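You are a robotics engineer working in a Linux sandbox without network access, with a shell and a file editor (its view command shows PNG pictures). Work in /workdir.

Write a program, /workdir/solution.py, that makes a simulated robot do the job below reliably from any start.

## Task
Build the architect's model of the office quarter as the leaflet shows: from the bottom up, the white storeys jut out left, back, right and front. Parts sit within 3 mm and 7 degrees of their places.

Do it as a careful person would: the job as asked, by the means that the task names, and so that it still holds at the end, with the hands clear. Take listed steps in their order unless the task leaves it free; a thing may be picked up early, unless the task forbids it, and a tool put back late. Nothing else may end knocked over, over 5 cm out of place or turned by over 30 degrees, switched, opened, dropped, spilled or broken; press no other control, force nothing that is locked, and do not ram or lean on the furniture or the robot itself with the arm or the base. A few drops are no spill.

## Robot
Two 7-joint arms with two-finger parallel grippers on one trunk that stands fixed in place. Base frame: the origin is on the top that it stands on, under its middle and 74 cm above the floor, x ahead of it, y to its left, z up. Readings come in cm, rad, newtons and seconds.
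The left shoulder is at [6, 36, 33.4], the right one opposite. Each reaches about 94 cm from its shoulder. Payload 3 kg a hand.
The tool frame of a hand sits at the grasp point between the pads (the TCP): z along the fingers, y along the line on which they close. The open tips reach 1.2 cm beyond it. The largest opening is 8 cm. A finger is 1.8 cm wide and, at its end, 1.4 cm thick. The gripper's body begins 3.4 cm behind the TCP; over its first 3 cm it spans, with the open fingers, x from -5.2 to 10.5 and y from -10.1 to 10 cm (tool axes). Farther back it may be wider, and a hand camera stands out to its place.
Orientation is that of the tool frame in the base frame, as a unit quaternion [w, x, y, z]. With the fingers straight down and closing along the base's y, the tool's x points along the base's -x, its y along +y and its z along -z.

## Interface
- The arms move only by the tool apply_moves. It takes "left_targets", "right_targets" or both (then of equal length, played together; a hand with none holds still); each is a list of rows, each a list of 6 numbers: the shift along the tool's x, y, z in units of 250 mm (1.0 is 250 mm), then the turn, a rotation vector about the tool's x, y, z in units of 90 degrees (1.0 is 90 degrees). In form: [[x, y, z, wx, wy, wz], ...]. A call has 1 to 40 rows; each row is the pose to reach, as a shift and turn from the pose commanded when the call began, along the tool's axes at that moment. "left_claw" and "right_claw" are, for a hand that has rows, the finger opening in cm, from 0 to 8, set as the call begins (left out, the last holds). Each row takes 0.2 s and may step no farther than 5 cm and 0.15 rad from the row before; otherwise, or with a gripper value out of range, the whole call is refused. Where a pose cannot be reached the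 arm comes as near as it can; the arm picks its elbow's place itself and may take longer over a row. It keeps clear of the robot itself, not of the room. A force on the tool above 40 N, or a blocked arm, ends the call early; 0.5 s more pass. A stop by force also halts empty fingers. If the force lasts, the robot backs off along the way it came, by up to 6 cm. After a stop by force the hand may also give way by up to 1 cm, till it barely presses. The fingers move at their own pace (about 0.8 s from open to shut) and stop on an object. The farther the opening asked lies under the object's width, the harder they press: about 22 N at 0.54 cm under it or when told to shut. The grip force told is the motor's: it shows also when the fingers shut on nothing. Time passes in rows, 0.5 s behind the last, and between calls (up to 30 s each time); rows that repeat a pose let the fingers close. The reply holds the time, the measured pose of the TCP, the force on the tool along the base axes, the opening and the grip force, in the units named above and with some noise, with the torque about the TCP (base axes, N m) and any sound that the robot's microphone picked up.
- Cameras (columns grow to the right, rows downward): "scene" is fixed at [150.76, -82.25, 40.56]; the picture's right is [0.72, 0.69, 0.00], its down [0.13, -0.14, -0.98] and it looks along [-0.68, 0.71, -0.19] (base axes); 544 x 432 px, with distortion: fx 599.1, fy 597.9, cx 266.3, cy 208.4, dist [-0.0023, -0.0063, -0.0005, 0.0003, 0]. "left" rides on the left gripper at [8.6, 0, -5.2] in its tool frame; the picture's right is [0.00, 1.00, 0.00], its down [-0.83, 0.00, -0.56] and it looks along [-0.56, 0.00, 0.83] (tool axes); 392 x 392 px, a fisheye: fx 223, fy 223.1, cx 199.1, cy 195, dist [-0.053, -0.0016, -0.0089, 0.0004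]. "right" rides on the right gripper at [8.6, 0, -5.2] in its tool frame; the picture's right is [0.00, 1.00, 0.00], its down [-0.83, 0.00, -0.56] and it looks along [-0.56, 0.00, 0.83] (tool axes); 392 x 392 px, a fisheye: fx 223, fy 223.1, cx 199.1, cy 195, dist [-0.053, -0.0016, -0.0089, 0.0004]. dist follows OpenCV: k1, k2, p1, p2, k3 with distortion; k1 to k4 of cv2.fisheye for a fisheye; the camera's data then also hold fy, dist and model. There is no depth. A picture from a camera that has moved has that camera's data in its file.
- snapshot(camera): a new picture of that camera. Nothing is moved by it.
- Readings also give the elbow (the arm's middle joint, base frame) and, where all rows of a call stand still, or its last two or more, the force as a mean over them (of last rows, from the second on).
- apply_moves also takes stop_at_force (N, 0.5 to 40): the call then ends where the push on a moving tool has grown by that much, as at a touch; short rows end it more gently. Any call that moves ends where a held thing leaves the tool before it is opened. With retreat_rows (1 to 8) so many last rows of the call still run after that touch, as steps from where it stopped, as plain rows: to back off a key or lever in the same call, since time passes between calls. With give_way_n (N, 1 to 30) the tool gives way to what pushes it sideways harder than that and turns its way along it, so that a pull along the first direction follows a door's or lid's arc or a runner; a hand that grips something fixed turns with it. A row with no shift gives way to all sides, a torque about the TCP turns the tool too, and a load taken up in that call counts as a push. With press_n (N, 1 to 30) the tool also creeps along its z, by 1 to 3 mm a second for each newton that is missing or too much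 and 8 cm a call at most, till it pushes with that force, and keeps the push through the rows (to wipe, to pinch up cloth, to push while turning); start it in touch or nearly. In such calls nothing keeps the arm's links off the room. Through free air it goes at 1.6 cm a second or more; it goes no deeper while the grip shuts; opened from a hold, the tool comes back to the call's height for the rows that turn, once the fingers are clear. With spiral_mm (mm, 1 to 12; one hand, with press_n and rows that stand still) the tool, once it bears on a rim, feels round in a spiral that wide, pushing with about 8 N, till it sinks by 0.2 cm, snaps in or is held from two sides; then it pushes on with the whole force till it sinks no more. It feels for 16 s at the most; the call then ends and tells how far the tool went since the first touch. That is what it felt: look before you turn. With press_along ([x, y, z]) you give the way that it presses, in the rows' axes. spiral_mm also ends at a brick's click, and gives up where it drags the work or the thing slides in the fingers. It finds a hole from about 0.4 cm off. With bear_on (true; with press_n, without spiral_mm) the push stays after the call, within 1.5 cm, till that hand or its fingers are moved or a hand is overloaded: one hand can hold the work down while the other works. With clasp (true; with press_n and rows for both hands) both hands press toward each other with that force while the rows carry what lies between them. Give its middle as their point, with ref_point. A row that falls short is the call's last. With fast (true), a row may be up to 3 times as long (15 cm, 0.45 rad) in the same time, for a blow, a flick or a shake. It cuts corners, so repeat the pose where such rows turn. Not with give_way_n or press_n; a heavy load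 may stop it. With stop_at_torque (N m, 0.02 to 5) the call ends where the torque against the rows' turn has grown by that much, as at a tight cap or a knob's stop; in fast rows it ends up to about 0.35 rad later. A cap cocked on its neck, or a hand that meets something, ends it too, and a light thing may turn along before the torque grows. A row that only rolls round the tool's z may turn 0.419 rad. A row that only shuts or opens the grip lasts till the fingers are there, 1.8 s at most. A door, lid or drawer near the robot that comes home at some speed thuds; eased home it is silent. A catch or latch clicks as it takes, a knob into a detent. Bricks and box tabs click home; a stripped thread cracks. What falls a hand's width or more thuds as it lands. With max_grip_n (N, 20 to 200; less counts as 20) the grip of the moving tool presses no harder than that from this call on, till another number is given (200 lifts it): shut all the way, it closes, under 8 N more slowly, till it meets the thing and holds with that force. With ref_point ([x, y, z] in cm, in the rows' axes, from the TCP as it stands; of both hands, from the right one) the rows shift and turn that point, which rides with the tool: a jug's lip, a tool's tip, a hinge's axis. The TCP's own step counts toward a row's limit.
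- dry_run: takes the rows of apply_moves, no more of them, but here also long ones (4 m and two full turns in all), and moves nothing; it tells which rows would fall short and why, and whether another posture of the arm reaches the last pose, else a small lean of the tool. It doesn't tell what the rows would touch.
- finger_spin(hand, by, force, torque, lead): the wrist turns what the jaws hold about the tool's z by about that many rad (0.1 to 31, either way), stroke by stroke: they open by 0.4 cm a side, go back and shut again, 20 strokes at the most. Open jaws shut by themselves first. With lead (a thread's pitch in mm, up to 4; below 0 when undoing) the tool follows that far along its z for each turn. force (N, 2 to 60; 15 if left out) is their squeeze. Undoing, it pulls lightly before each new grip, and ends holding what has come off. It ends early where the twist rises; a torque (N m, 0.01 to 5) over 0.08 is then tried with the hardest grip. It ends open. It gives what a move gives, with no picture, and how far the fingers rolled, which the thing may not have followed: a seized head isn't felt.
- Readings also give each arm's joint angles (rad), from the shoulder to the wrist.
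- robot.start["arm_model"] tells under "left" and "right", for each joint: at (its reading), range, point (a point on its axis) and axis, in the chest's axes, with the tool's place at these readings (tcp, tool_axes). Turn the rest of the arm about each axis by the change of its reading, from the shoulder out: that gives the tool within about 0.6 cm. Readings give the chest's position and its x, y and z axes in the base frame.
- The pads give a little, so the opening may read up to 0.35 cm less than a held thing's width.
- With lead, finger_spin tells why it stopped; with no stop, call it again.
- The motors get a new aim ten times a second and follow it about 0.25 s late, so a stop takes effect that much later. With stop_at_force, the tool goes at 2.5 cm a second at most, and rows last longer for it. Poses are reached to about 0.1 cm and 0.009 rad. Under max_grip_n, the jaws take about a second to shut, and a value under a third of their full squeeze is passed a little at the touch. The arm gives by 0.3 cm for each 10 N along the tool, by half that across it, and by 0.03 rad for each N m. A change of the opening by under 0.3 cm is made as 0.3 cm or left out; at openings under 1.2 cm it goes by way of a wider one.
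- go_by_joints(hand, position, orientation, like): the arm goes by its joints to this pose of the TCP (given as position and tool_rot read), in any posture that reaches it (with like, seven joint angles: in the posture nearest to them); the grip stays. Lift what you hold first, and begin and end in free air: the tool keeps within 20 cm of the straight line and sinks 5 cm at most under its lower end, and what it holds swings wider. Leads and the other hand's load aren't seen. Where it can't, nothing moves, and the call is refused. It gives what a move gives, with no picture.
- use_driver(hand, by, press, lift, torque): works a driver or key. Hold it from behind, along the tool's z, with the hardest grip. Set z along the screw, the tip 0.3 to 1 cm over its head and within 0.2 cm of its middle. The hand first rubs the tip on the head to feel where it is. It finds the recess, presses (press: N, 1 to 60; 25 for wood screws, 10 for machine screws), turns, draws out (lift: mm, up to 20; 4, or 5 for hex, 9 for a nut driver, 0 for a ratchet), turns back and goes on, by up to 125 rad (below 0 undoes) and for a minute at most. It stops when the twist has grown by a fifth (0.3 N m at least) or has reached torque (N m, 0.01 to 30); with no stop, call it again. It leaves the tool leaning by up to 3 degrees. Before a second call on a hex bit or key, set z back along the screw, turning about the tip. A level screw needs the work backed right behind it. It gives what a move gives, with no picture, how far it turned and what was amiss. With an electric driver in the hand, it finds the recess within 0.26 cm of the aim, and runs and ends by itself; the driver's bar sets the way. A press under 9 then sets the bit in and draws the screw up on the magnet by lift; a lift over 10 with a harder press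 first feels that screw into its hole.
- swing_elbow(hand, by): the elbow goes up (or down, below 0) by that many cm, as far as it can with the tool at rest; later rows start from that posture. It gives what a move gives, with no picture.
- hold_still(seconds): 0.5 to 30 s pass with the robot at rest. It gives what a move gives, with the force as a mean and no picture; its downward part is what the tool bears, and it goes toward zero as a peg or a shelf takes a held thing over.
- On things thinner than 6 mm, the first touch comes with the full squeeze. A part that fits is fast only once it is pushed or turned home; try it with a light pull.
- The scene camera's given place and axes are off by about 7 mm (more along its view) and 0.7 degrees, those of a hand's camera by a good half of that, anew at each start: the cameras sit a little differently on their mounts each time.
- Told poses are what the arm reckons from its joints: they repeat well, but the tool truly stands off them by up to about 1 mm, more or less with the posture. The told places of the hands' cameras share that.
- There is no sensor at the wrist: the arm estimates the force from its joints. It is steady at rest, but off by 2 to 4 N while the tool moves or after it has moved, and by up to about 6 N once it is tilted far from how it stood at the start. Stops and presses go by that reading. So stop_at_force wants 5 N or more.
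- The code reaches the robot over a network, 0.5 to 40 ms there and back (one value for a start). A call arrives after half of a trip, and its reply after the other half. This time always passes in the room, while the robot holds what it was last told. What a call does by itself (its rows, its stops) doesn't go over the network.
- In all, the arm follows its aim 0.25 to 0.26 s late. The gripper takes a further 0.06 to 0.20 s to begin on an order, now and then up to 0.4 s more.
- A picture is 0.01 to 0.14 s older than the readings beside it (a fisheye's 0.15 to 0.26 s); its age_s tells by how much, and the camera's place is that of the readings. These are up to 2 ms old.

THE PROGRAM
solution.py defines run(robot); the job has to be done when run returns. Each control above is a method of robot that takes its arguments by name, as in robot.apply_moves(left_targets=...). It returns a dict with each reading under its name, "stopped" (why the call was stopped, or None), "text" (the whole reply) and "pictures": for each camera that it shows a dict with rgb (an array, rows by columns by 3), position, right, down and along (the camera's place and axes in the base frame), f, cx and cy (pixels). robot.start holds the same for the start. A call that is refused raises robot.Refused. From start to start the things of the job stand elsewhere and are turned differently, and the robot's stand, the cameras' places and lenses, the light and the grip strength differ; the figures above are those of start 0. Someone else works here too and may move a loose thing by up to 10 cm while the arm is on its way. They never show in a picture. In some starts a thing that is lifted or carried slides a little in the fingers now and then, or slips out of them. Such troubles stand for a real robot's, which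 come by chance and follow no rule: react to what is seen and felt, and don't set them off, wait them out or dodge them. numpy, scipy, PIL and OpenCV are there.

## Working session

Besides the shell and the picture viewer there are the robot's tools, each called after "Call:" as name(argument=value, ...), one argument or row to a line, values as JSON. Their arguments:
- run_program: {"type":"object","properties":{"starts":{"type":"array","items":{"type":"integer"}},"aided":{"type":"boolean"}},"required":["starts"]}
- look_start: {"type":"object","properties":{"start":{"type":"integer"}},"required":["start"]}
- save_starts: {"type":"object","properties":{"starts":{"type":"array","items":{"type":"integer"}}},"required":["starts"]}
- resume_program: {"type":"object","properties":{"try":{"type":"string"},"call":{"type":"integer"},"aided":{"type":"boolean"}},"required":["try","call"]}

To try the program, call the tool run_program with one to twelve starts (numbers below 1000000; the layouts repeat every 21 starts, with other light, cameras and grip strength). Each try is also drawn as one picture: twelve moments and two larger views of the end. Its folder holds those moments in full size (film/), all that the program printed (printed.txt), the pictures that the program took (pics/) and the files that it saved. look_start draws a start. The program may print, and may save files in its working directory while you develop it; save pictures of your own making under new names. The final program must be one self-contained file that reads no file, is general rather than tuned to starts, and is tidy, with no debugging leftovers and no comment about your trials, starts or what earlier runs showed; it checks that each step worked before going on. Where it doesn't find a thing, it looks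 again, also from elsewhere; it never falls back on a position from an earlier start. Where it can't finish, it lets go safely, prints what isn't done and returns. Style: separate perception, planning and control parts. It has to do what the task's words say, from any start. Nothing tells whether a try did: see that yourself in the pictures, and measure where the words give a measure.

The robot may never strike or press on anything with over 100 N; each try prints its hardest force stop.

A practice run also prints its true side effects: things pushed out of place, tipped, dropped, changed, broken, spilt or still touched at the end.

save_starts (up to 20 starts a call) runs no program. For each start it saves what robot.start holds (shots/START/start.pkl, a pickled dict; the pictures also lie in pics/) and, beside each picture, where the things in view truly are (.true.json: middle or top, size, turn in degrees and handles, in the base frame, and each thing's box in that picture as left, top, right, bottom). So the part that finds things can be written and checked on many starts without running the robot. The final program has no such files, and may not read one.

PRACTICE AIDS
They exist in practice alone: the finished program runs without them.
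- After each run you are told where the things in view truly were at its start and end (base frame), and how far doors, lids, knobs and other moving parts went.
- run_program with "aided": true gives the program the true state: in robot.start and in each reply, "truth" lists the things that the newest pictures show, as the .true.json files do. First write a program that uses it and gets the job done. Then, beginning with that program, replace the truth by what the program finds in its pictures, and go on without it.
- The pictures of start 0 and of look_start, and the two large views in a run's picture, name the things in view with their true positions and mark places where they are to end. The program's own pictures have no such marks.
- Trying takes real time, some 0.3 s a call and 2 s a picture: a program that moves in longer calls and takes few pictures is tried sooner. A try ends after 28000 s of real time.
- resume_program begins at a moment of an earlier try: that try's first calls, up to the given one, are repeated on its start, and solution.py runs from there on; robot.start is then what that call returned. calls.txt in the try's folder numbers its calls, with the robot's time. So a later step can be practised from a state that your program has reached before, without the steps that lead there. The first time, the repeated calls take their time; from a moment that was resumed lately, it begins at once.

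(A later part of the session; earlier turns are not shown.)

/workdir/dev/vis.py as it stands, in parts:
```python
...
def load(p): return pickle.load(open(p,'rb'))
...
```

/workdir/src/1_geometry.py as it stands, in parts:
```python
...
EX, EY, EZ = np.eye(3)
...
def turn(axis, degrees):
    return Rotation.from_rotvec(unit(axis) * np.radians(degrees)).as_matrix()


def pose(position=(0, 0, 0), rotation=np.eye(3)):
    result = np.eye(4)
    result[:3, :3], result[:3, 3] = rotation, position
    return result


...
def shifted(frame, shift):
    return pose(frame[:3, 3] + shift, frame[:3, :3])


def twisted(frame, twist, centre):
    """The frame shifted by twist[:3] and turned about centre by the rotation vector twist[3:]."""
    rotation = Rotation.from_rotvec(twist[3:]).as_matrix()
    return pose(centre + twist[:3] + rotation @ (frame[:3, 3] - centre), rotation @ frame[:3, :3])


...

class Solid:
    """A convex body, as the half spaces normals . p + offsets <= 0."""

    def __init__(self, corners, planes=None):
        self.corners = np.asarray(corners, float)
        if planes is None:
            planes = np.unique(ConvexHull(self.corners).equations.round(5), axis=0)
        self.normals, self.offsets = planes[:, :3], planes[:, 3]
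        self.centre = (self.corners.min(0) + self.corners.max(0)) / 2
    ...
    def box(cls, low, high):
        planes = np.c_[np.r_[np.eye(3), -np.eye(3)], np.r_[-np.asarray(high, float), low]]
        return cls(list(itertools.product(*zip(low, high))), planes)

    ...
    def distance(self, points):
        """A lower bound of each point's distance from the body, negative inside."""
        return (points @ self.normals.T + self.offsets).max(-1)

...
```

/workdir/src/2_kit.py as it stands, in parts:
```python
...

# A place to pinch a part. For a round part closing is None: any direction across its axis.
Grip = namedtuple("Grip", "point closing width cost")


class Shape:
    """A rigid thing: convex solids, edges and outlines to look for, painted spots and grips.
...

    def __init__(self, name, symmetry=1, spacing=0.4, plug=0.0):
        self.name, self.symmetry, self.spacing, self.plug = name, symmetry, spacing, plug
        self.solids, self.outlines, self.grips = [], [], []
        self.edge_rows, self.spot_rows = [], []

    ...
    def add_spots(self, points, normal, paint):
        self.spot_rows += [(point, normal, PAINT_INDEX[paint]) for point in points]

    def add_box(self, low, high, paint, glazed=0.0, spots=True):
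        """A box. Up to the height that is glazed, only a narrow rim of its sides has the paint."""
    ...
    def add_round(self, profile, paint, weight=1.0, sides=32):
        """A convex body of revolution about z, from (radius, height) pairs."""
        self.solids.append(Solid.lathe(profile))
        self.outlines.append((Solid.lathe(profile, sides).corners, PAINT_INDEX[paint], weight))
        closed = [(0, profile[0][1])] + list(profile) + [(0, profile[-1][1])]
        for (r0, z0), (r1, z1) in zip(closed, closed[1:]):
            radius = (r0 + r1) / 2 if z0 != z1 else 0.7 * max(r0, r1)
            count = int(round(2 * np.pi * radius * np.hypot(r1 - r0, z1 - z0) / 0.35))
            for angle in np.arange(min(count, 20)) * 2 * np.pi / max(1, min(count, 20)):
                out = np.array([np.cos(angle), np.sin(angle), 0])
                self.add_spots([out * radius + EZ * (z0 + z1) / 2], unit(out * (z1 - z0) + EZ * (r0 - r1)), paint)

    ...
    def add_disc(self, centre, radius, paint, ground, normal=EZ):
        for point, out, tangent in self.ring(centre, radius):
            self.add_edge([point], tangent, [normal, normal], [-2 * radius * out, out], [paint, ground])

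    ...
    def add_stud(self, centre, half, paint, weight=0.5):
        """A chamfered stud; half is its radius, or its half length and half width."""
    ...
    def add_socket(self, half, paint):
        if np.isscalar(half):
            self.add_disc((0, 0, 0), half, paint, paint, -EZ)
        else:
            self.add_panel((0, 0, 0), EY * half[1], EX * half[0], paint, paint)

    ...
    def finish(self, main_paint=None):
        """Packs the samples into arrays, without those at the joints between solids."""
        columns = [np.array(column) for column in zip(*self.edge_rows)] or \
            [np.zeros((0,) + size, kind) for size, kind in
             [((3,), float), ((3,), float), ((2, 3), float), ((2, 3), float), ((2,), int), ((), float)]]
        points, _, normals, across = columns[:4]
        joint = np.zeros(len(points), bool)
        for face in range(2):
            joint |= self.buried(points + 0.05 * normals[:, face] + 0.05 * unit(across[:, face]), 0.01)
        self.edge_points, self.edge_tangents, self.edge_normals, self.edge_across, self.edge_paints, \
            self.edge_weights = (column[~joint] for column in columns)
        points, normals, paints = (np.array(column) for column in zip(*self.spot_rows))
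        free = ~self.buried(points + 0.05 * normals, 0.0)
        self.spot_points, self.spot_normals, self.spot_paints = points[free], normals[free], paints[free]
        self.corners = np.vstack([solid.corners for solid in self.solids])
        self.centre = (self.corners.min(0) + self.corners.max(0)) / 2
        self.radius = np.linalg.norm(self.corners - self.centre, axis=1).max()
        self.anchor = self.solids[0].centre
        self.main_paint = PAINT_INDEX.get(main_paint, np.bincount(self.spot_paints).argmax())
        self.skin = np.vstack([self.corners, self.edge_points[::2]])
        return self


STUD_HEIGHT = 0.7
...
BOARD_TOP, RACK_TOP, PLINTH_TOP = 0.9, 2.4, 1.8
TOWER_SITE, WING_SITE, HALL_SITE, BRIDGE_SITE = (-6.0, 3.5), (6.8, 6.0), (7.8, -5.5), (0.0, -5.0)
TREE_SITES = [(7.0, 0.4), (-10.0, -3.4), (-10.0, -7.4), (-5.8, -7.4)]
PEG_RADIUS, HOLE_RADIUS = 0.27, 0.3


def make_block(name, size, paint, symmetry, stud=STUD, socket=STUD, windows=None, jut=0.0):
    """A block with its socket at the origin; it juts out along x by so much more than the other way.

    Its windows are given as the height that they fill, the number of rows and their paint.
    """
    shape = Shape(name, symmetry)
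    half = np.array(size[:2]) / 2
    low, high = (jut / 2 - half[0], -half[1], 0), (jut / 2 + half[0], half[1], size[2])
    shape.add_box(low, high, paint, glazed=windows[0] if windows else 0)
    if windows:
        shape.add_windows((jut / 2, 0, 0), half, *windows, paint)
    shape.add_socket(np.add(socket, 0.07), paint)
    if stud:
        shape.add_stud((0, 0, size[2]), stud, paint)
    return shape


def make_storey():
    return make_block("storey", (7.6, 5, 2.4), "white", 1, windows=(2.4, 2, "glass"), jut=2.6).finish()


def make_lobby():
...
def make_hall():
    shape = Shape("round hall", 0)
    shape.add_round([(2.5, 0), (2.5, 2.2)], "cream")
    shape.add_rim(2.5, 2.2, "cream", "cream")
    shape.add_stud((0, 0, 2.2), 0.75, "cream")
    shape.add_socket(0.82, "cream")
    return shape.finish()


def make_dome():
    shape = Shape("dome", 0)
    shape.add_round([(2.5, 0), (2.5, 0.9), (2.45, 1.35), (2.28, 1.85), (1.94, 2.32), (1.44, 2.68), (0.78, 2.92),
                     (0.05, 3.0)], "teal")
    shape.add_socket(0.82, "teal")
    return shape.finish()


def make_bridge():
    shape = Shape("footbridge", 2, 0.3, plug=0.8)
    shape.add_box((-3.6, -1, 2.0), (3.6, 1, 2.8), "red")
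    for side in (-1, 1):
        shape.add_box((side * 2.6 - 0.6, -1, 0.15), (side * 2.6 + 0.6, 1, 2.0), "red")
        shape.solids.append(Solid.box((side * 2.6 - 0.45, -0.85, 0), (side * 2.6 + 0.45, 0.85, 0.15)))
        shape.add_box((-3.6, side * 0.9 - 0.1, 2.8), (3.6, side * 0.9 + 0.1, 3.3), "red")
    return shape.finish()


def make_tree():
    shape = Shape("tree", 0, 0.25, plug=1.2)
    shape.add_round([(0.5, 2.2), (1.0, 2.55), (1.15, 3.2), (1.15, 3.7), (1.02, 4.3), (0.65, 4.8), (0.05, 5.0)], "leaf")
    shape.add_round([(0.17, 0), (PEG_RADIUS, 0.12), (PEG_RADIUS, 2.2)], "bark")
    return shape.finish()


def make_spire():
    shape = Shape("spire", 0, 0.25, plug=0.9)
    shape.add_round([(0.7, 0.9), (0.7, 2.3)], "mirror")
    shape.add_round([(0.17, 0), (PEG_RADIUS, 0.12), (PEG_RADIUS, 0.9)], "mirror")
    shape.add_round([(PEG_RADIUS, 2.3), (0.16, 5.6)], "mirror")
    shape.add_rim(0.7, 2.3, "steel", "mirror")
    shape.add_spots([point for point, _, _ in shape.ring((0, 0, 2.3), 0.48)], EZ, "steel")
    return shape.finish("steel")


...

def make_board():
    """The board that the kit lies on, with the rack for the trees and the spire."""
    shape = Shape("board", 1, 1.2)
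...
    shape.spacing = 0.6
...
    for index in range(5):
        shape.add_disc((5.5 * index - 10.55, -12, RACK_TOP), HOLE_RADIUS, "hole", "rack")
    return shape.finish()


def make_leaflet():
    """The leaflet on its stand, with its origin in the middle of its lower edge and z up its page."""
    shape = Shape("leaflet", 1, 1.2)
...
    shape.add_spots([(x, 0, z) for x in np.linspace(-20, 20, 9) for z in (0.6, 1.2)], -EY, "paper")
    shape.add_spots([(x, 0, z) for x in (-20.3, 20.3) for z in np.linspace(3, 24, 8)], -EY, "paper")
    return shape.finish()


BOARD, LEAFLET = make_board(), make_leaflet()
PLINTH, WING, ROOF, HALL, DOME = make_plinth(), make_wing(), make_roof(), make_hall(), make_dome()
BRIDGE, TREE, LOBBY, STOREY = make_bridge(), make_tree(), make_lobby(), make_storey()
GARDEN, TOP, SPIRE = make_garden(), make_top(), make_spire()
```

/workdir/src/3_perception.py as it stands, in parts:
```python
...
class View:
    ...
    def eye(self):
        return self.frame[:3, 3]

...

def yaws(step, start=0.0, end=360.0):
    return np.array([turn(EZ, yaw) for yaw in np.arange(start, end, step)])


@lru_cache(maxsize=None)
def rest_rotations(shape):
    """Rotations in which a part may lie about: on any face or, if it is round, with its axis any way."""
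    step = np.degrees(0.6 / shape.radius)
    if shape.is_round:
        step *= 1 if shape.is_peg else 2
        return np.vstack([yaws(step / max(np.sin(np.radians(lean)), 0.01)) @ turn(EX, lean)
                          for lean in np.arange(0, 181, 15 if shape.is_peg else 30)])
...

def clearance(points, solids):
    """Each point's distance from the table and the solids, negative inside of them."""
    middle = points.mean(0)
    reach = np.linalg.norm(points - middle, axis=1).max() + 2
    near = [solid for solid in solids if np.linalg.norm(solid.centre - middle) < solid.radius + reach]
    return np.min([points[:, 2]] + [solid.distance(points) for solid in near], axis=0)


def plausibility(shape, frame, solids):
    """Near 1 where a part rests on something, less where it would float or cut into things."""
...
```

```bash
cd /workdir
python - <<'E'
s=open('src/1_geometry.py').read()
s=s.replace('''def twisted(''','''def raised(frame, height):
    return shifted(frame, EZ * height)


def backed(tool, distance):
    """The tool's pose drawn back along its fingers."""
    return shifted(tool, -distance * tool[:3, 2])


def twisted(''')
s=s.replace('''class Solid:''','''def yaws(step, start=0.0, end=360.0):
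    return np.array([turn(EZ, yaw) for yaw in np.arange(start, end, step)])


def grid(middle, reach, step):
    """Points on a level square, or rectangle, about a middle."""
    xs, ys = (np.arange(-int(half / step + 0.5), int(half / step + 0.5) + 1) * step for half in np.broadcast_to(reach, 2))
    return np.array([(x, y, 0) for x in xs for y in ys]) + middle


class Solid:''')
s+='''

def clearance(points, solids):
    """Each point's distance from the table and the solids near by, negative inside of them."""
    middle = points.mean(0)
    reach = np.linalg.norm(points - middle, axis=1).max() + 10
    near = [solid for solid in solids if np.linalg.norm(solid.centre - middle) < solid.radius + reach]
    return np.min([points[:, 2]] + [solid.distance(points) for solid in near], axis=0)
'''
open('src/1_geometry.py','w').write(s)

s=open('src/2_kit.py').read()
s=s.replace('''    def __init__(self, name, symmetry=1, spacing=0.4, plug=0.0):
        self.name, self.symmetry, self.spacing, self.plug = name, symmetry, spacing, plug
        self.solids, self.outlines, self.grips = [], [], []''','''    def __init__(self, name, symmetry=1, spacing=0.4):
        self.name, self.symmetry, self.spacing = name, symmetry, spacing
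        self.solids, self.outlines, self.grips, self.skin_rows = [], [], [], []''')
s=s.replace(', plug=1.2)',')').replace(', plug=0.8)',')').replace(', plug=0.9)',')')
s=s.replace('''# A place to pinch a part. For a round part closing is None: any direction across its axis.
Grip = namedtuple("Grip", "point closing width cost")''','''# A place to pinch a part. For a round part closing is None: any direction across its axis.
# The pads' middles may stay short of the point by each of the setbacks.
Grip = namedtuple("Grip", "point closing width cost setbacks")''')
s=s.replace('''        for (r0, z0), (r1, z1) in zip(closed, closed[1:]):
''','''        for (r0, z0), (r1, z1) in zip(closed, closed[1:]):
            self.skin_rows += [(r0, 0, z) for z in np.arange(z0, z1, 0.5)]
''')
s=s.replace("self.skin = np.vstack([self.corners, self.edge_points[::2]])","self.skin = np.vstack([self.corners, self.edge_points[::2], *self.skin_rows])")
s=s.replace('''    if stud:
        shape.add_stud((0, 0, size[2]), stud, paint)
    return shape
''','''    if stud:
        shape.add_stud((0, 0, size[2]), stud, paint)
    for axis, closing in enumerate(np.eye(3)):
        offsets = [[0] if other in (axis, 2) else [step for step in (0, -1.2, 1.2, -2.4, 2.4) if abs(step) < half[other] - 0.4]
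                   for other in range(3)]
        shape.grips += [Grip(shape.solids[0].centre + offset, closing, size[axis], 0.4 * np.linalg.norm(offset) + (axis == 2), (0, 0.4, 0.8))
                        for offset in itertools.product(*offsets) if size[axis] < 7]
    return shape
''')
s=s.replace('''    shape.add_socket(0.82, "cream")
''','''    shape.add_socket(0.82, "cream")
    shape.grips = [Grip((0, 0, 1.1), None, 5.0, 0, (0, 0.4, 0.8))]
''')
s=s.replace('''    shape.add_socket(0.82, "teal")
''','''    shape.add_socket(0.82, "teal")
    shape.grips = [Grip((0, 0, 0.75), None, 5.0, 0, (0, 0.4, 0.6))]
''')
s=s.replace('''(3.6, side * 0.9 + 0.1, 3.3), "red")
''','''(3.6, side * 0.9 + 0.1, 3.3), "red")
        shape.grips += [Grip((side * 1.3, 0, 2.5), EY, 2.0, 0.6, (0, 0.4)), Grip((side * 2.6, 0, 2.3), EY, 2.0, 1.2, (0, 0.4)),
                        Grip((side * 2.6, 0, 1.65), EZ, 3.3, 2.0, (0, 0.2)), Grip((side * 0.7, 0, 2.65), EZ, 1.3, 2.0, (0, 0.2))]
    shape.grips += [Grip((0, 0, 2.5), EY, 2.0, 0, (0, 0.4)), Grip((0, 0, 2.5), EX, 7.2, 2.0, (0, 0.2, 0.4))]
''')
s=s.replace('''(PEG_RADIUS, 2.2)], "bark")
''','''(PEG_RADIUS, 2.2)], "bark")
    shape.grips = [Grip((0, 0, 3.45), None, 2.3, 0, (0, 0.4)), Grip((0, 0, 0.95), None, 0.54, 1.0, (0, 0.45)),
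                   Grip((0, 0, 0.4), None, 0.54, 2.0, (0, 0.45))]
''')
s=s.replace('''    return shape.finish("steel")''','''    shape.grips = [Grip((0, 0, 1.9), None, 1.4, 0, (0, 0.45)), Grip((0, 0, 2.15), None, 1.4, 0.5, (0, 0.45)),
                   Grip((0, 0, -0.2), None, 0.54, 2.0, (0, 0.45))]
    return shape.finish("steel")''')
a=s.index('def make_board'); b=s.index('BOARD, LEAFLET =')
s=s[:a]+'''def make_board():
    """The board that the kit lies on, with the rack for the trees and the spire."""
    shape = Shape("board", 1, 1.2)
    shape.add_box((-36.55, -15.95, 0), (36.75, 15.95, BOARD_TOP), "board")
    shape.spacing = 0.6
    shape.add_box((-12.05, -13.2, BOARD_TOP), (12.95, -10.8, RACK_TOP), "rack")
    holes = 5.5 * np.arange(5) - 10.55
    for x in holes:
        shape.add_disc((x, -12, RACK_TOP), HOLE_RADIUS, "hole", "rack")
    shape.finish()
    shape.solids[1:] = [Solid.box((-12.05, y - 0.42, 0), (12.95, y + 0.42, RACK_TOP)) for y in (-12.78, -11.22)]
    shape.solids += [Solid.box((x0, -13.2, 0), (x1, -10.8, RACK_TOP))
                     for x0, x1 in zip([-12.05, *holes + 0.36], [*holes - 0.36, 12.95])]
    return shape


def make_leaflet():
    """The leaflet on its stand, with its origin in the middle of its lower edge and z up its page."""
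    shape = Shape("leaflet", 1, 1.2)
    shape.add_box((-21, 0, 0), (21, 0.4, 29.7), "paper", spots=False)
    shape.add_spots([(x, 0, z) for x in np.linspace(-20, 20, 9) for z in (0.6, 1.2)], -EY, "paper")
    shape.add_spots([(x, 0, z) for x in (-20.3, 20.3) for z in np.linspace(3, 24, 8)], -EY, "paper")
    shape.finish()
    page = shape.corners @ LEAFLET_LEAN.T
    shape.solids = [Solid(np.r_[page, page * (1, 1, 0) - EZ * LEAFLET_FOOT] @ LEAFLET_LEAN)]
    return shape


'''+s[b:]
s=s.replace("PEG_RADIUS, HOLE_RADIUS = 0.27, 0.3\n","PEG_RADIUS, HOLE_RADIUS = 0.27, 0.3\nTREE_DEPTH, BRIDGE_DEPTH, SPIRE_DEPTH = 1.1, 0.8, 0.9\nLEAFLET_LEAN, LEAFLET_FOOT = turn(EX, -30), 0.68\n")
s+='''
# A step of the leaflet: the part's place in the plinth's frame (x to the right, y to the back),
# the index of the step whose part carries it, and how far it sinks over a stud or into a hole.
Step = namedtuple("Step", "name shape place carrier depth")


def leaflet_steps():
    steps = []

    def stack(site, layers):
        height, carrier = PLINTH_TOP, None
        for name, shape, yaw in layers:
            depth = {TREE: TREE_DEPTH, BRIDGE: BRIDGE_DEPTH, SPIRE: SPIRE_DEPTH}.get(shape)
            steps.append(Step(name, shape, pose((*site, height - (depth or 0)), turn(EZ, yaw)), carrier, depth or STUD_HEIGHT))
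            height, carrier = height + shape.solids[0].corners[:, 2].max(), len(steps) - 1

    stack(WING_SITE, [("lower wing floor", WING, 0), ("upper wing floor", WING, 0), ("solar roof", ROOF, 0)])
    stack(HALL_SITE, [("round hall", HALL, 0), ("dome", DOME, 0)])
    stack(BRIDGE_SITE, [("footbridge", BRIDGE, 0)])
    for number, site in enumerate(TREE_SITES, 1):
        stack(site, [(f"tree {number}", TREE, 0)])
    stack(TOWER_SITE, [("lobby block", LOBBY, 0), ("storey jutting left", STOREY, 180), ("storey jutting back", STOREY, 90),
                       ("storey jutting right", STOREY, 0), ("storey jutting front", STOREY, -90),
                       ("roof garden", GARDEN, 0), ("tower top", TOP, 0), ("spire", SPIRE, 0)])
    return steps


STEPS = leaflet_steps()
'''
s=s.replace("[(7.0, 0.4), (-10.0, -3.4), (-10.0, -7.4), (-5.8, -7.4)]","[(7.0, 0.4), (-10.0, -7.4), (-10.0, -3.4), (-5.8, -7.4)]")
open('src/2_kit.py','w').write(s)
E
grep -n "^def \|^class " src/3_perception.py; sed -n '/^def overlapping/,$p' src/3_perception.py | head -5; cd dev; python -c "
import vis
d=vis.load('../runs/007_start39/lobby block_held.pkl')['state']; print(d['stopped'],d['text'])"; grep -n -i "slip\|left the" ../runs/007_start39/calls.txt ../runs/007_start39/printed.txt | head; sed -n 1,12p ../runs/007_start39/calls.txt | cut -c1-200
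```

```text
17:def colour_tones(rgb):
22:def paint_match(tones, paints):
27:def finger_solids(opening, margin=0.0):
40:class Camera:
48:class View:
140:def outline_samples(shape, eye):
166:def edge_samples(shape, eye):
189:def spot_weights(shape, eye):
200:def match_edges(shape, frame, view, solids, reach):
238:def twist_rows(matches, centre):
242:def robust_weights(matches, residuals, scale):
246:def belief(shift, spin, axes=np.eye(3)):
256:def judge(shape, frame, views, solids):
273:def fit(shape, frame, views, solids, prior, reaches=(6, 4, 3, 2, 2), expected=None):
293:def calibrate(plinth, views, solids):
329:def draw(weights, count):
336:def template(shape, direction):
344:def rate_poses(shape, rotations, anchors, views):
371:def grid(middle, reach, step):
377:def best_poses(shape, rotations, middles, reach, step, views):
384:def anchored(shape, anchor, rotation):
388:def yaws(step, start=0.0, end=360.0):
393:def rest_rotations(shape):
404:def lookalikes(shape, frame):
413:def best_views(views, point, solids, count):
431:def clearance(points, solids):
439:def plausibility(shape, frame, solids):
447:def settle(shape, frame, views, solids, reaches=(4, 3, 2, 2)):
466:def distinct_best(shape, rotations, scores, degrees, count):
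476:def guesses(shape, seed, views):
488:def examine(shape, seed, views, solids):
503:class Search:
547:def same_place(shape, frame, other):
stopped in row 2 (right hand): the held thing left the tool; the commanded pose is now the measured one time_s: 16.8
left_position: [55.97, 34.02, 31.92]
left_tool_rot: [0.332, 0.623, 0.627, -0.331]
left_ft_force: [-0.2, 0.5, -0.5]
left_moment: [-0.03, -0.06, 0.14]
left_opening: 7.99
left_grasp_force: 0.1
left_joint angles: [-0.033, 0.03, -0.243, 2.192, 0.948, 1.41, -2.251]
left_elbow: [14.79, 38.3, 64.81]
right_position: [68.02, -6.27, 8.53]
right_tool_rot: [0.0, 0.333, 0.943, 0.0]
right_ft_force: [-1.7, 1.1, -1.1]
right_moment: [-0.18, -0.29, 0.0]
right_opening: 4.61
right_grasp_force: 0.0
right_joint angles: [0.545, 0.744, -0.113, 1.634, 0.112, 0.77, 1.061]
right_elbow: [29.9, -22.6, 51.09]
right joints allow a turn about the tool's z of: [1.396, -5.236]
chest position: [0.01, -0.0, 33.4]
chest axes: [[1.0, 0.0, 0.0], [0.0, 1.0, 0.0], [0.0, 0.0, 1.0]]
stopped in row 2 (right hand): the held thing left the tool; the commanded pose is now the measured one
1 2.2 s apply_moves
2 5.1 s apply_moves
3 7.3 s apply_moves
4 10.4 s apply_moves
5 11.5 s apply_moves
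6 11.5 s snapshot
7 14.4 s apply_moves
8 14.4 s snapshot
9 15.7 s apply_moves
10 16.8 s apply_moves
11 16.8 s snapshot
12 17.9 s apply_moves
```

```bash
cd /workdir && ls && wc -l src/*.py dev/*.py && cat src/1_geometry.py
```

```text
dev
layouts.txt
pics
runs
shots
solution.py
src
start0
   143 src/1_geometry.py
   363 src/2_kit.py
   554 src/3_perception.py
    33 dev/base.py
   979 dev/core.py
    57 dev/data.py
    11 dev/t_cal.py
    26 dev/t_find.py
    27 dev/t_m.py
    15 dev/t_or.py
    45 dev/t_parts.py
    23 dev/t_pl.py
    11 dev/t_show.py
    43 dev/vis.py
  2330 total
"""Builds the architect's model of the office quarter with two arms.

Lengths are in cm, poses are 4x4 matrices in the robot's base frame. The file has six parts:
geometry, the kit (shapes and the leaflet's steps), perception, planning, control and the job.
"""
import itertools
from collections import namedtuple
from functools import cached_property, lru_cache

import cv2
import numpy as np
from scipy.spatial import ConvexHull
from scipy.spatial.transform import Rotation

# ======================================================================================
# Geometry
# ======================================================================================

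EX, EY, EZ = np.eye(3)


def unit(v):
    v = np.asarray(v, float)
    return v / (np.linalg.norm(v, axis=-1, keepdims=True) + 1e-12)


def turn(axis, degrees):
    return Rotation.from_rotvec(unit(axis) * np.radians(degrees)).as_matrix()


def pose(position=(0, 0, 0), rotation=np.eye(3)):
    result = np.eye(4)
    result[:3, :3], result[:3, 3] = rotation, position
    return result


def inverse(frame):
    return pose(-frame[:3, :3].T @ frame[:3, 3], frame[:3, :3].T)


def transform(frame, points):
    return np.asarray(points, float) @ frame[:3, :3].T + frame[:3, 3]


def shifted(frame, shift):
    return pose(frame[:3, 3] + shift, frame[:3, :3])


def raised(frame, height):
    return shifted(frame, EZ * height)


def backed(tool, distance):
    """The tool's pose drawn back along its fingers."""
    return shifted(tool, -distance * tool[:3, 2])


def twisted(frame, twist, centre):
    """The frame shifted by twist[:3] and turned about centre by the rotation vector twist[3:]."""
    rotation = Rotation.from_rotvec(twist[3:]).as_matrix()
    return pose(centre + twist[:3] + rotation @ (frame[:3, 3] - centre), rotation @ frame[:3, :3])


def twist_between(start, end, point=(0, 0, 0)):
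    """Shift of a point that rides with the frame, and the frame's rotation vector."""
    spin = Rotation.from_matrix(end[:3, :3] @ start[:3, :3].T).as_rotvec()
    return np.r_[transform(end, point) - transform(start, point), spin]


def degrees_between(a, b):
    return np.degrees(np.arccos(np.clip(np.sum(unit(a) * unit(b), axis=-1), -1, 1)))


def rotation_onto(a, b):
    """The smallest rotation that takes direction a to direction b."""
    axis = np.cross(a, b)
    if np.linalg.norm(axis) < 1e-9:
        axis = np.cross(a, EX if abs(a[0]) < 0.9 else EY)
    return turn(axis, degrees_between(a, b))


def yaws(step, start=0.0, end=360.0):
    return np.array([turn(EZ, yaw) for yaw in np.arange(start, end, step)])


def grid(middle, reach, step):
    """Points on a level square, or rectangle, about a middle."""
    xs, ys = (np.arange(-int(half / step + 0.5), int(half / step + 0.5) + 1) * step for half in np.broadcast_to(reach, 2))
    return np.array([(x, y, 0) for x in xs for y in ys]) + middle


class Solid:
    """A convex body, as the half spaces normals . p + offsets <= 0."""

    def __init__(self, corners, planes=None):
        self.corners = np.asarray(corners, float)
        if planes is None:
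            planes = np.unique(ConvexHull(self.corners).equations.round(5), axis=0)
        self.normals, self.offsets = planes[:, :3], planes[:, 3]
        self.centre = (self.corners.min(0) + self.corners.max(0)) / 2
        self.radius = np.linalg.norm(self.corners - self.centre, axis=1).max()

    @classmethod
    def box(cls, low, high):
        planes = np.c_[np.r_[np.eye(3), -np.eye(3)], np.r_[-np.asarray(high, float), low]]
        return cls(list(itertools.product(*zip(low, high))), planes)

    @classmethod
    def lathe(cls, profile, sides=16):
        angles = np.arange(sides) * 2 * np.pi / sides
        return cls([(r * np.cos(a), r * np.sin(a), z) for r, z in profile for a in angles])

    def placed(self, frame):
        normals = self.normals @ frame[:3, :3].T
        return Solid(transform(frame, self.corners), np.c_[normals, self.offsets - normals @ frame[:3, 3]])

    def distance(self, points):
        """A lower bound of each point's distance from the body, negative inside."""
        return (points @ self.normals.T + self.offsets).max(-1)

    def hides(self, eye, points, shrink=0.04):
        """Which of the points the body hides from the eye."""
        rays = points - eye
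        along = np.clip(rays @ (self.centre - eye) / np.sum(rays * rays, 1), 0, 1)
        hidden = np.linalg.norm(eye + along[:, None] * rays - self.centre, axis=1) < self.radius
        if hidden.any():
            rate = rays[hidden] @ self.normals.T
            rate[np.abs(rate) < 1e-9] = 1e-9
            crossing = -(self.normals @ eye + self.offsets + shrink) / rate
            enter = np.where(rate < 0, crossing, 0).max(1).clip(0)
            leave = np.where(rate > 0, crossing, 1).min(1).clip(None, 1)
            hidden[hidden] = enter < leave
        return hidden




def clearance(points, solids):
    """Each point's distance from the table and the solids near by, negative inside of them."""
    middle = points.mean(0)
    reach = np.linalg.norm(points - middle, axis=1).max() + 10
    near = [solid for solid in solids if np.linalg.norm(solid.centre - middle) < solid.radius + reach]
    return np.min([points[:, 2]] + [solid.distance(points) for solid in near], axis=0)
```

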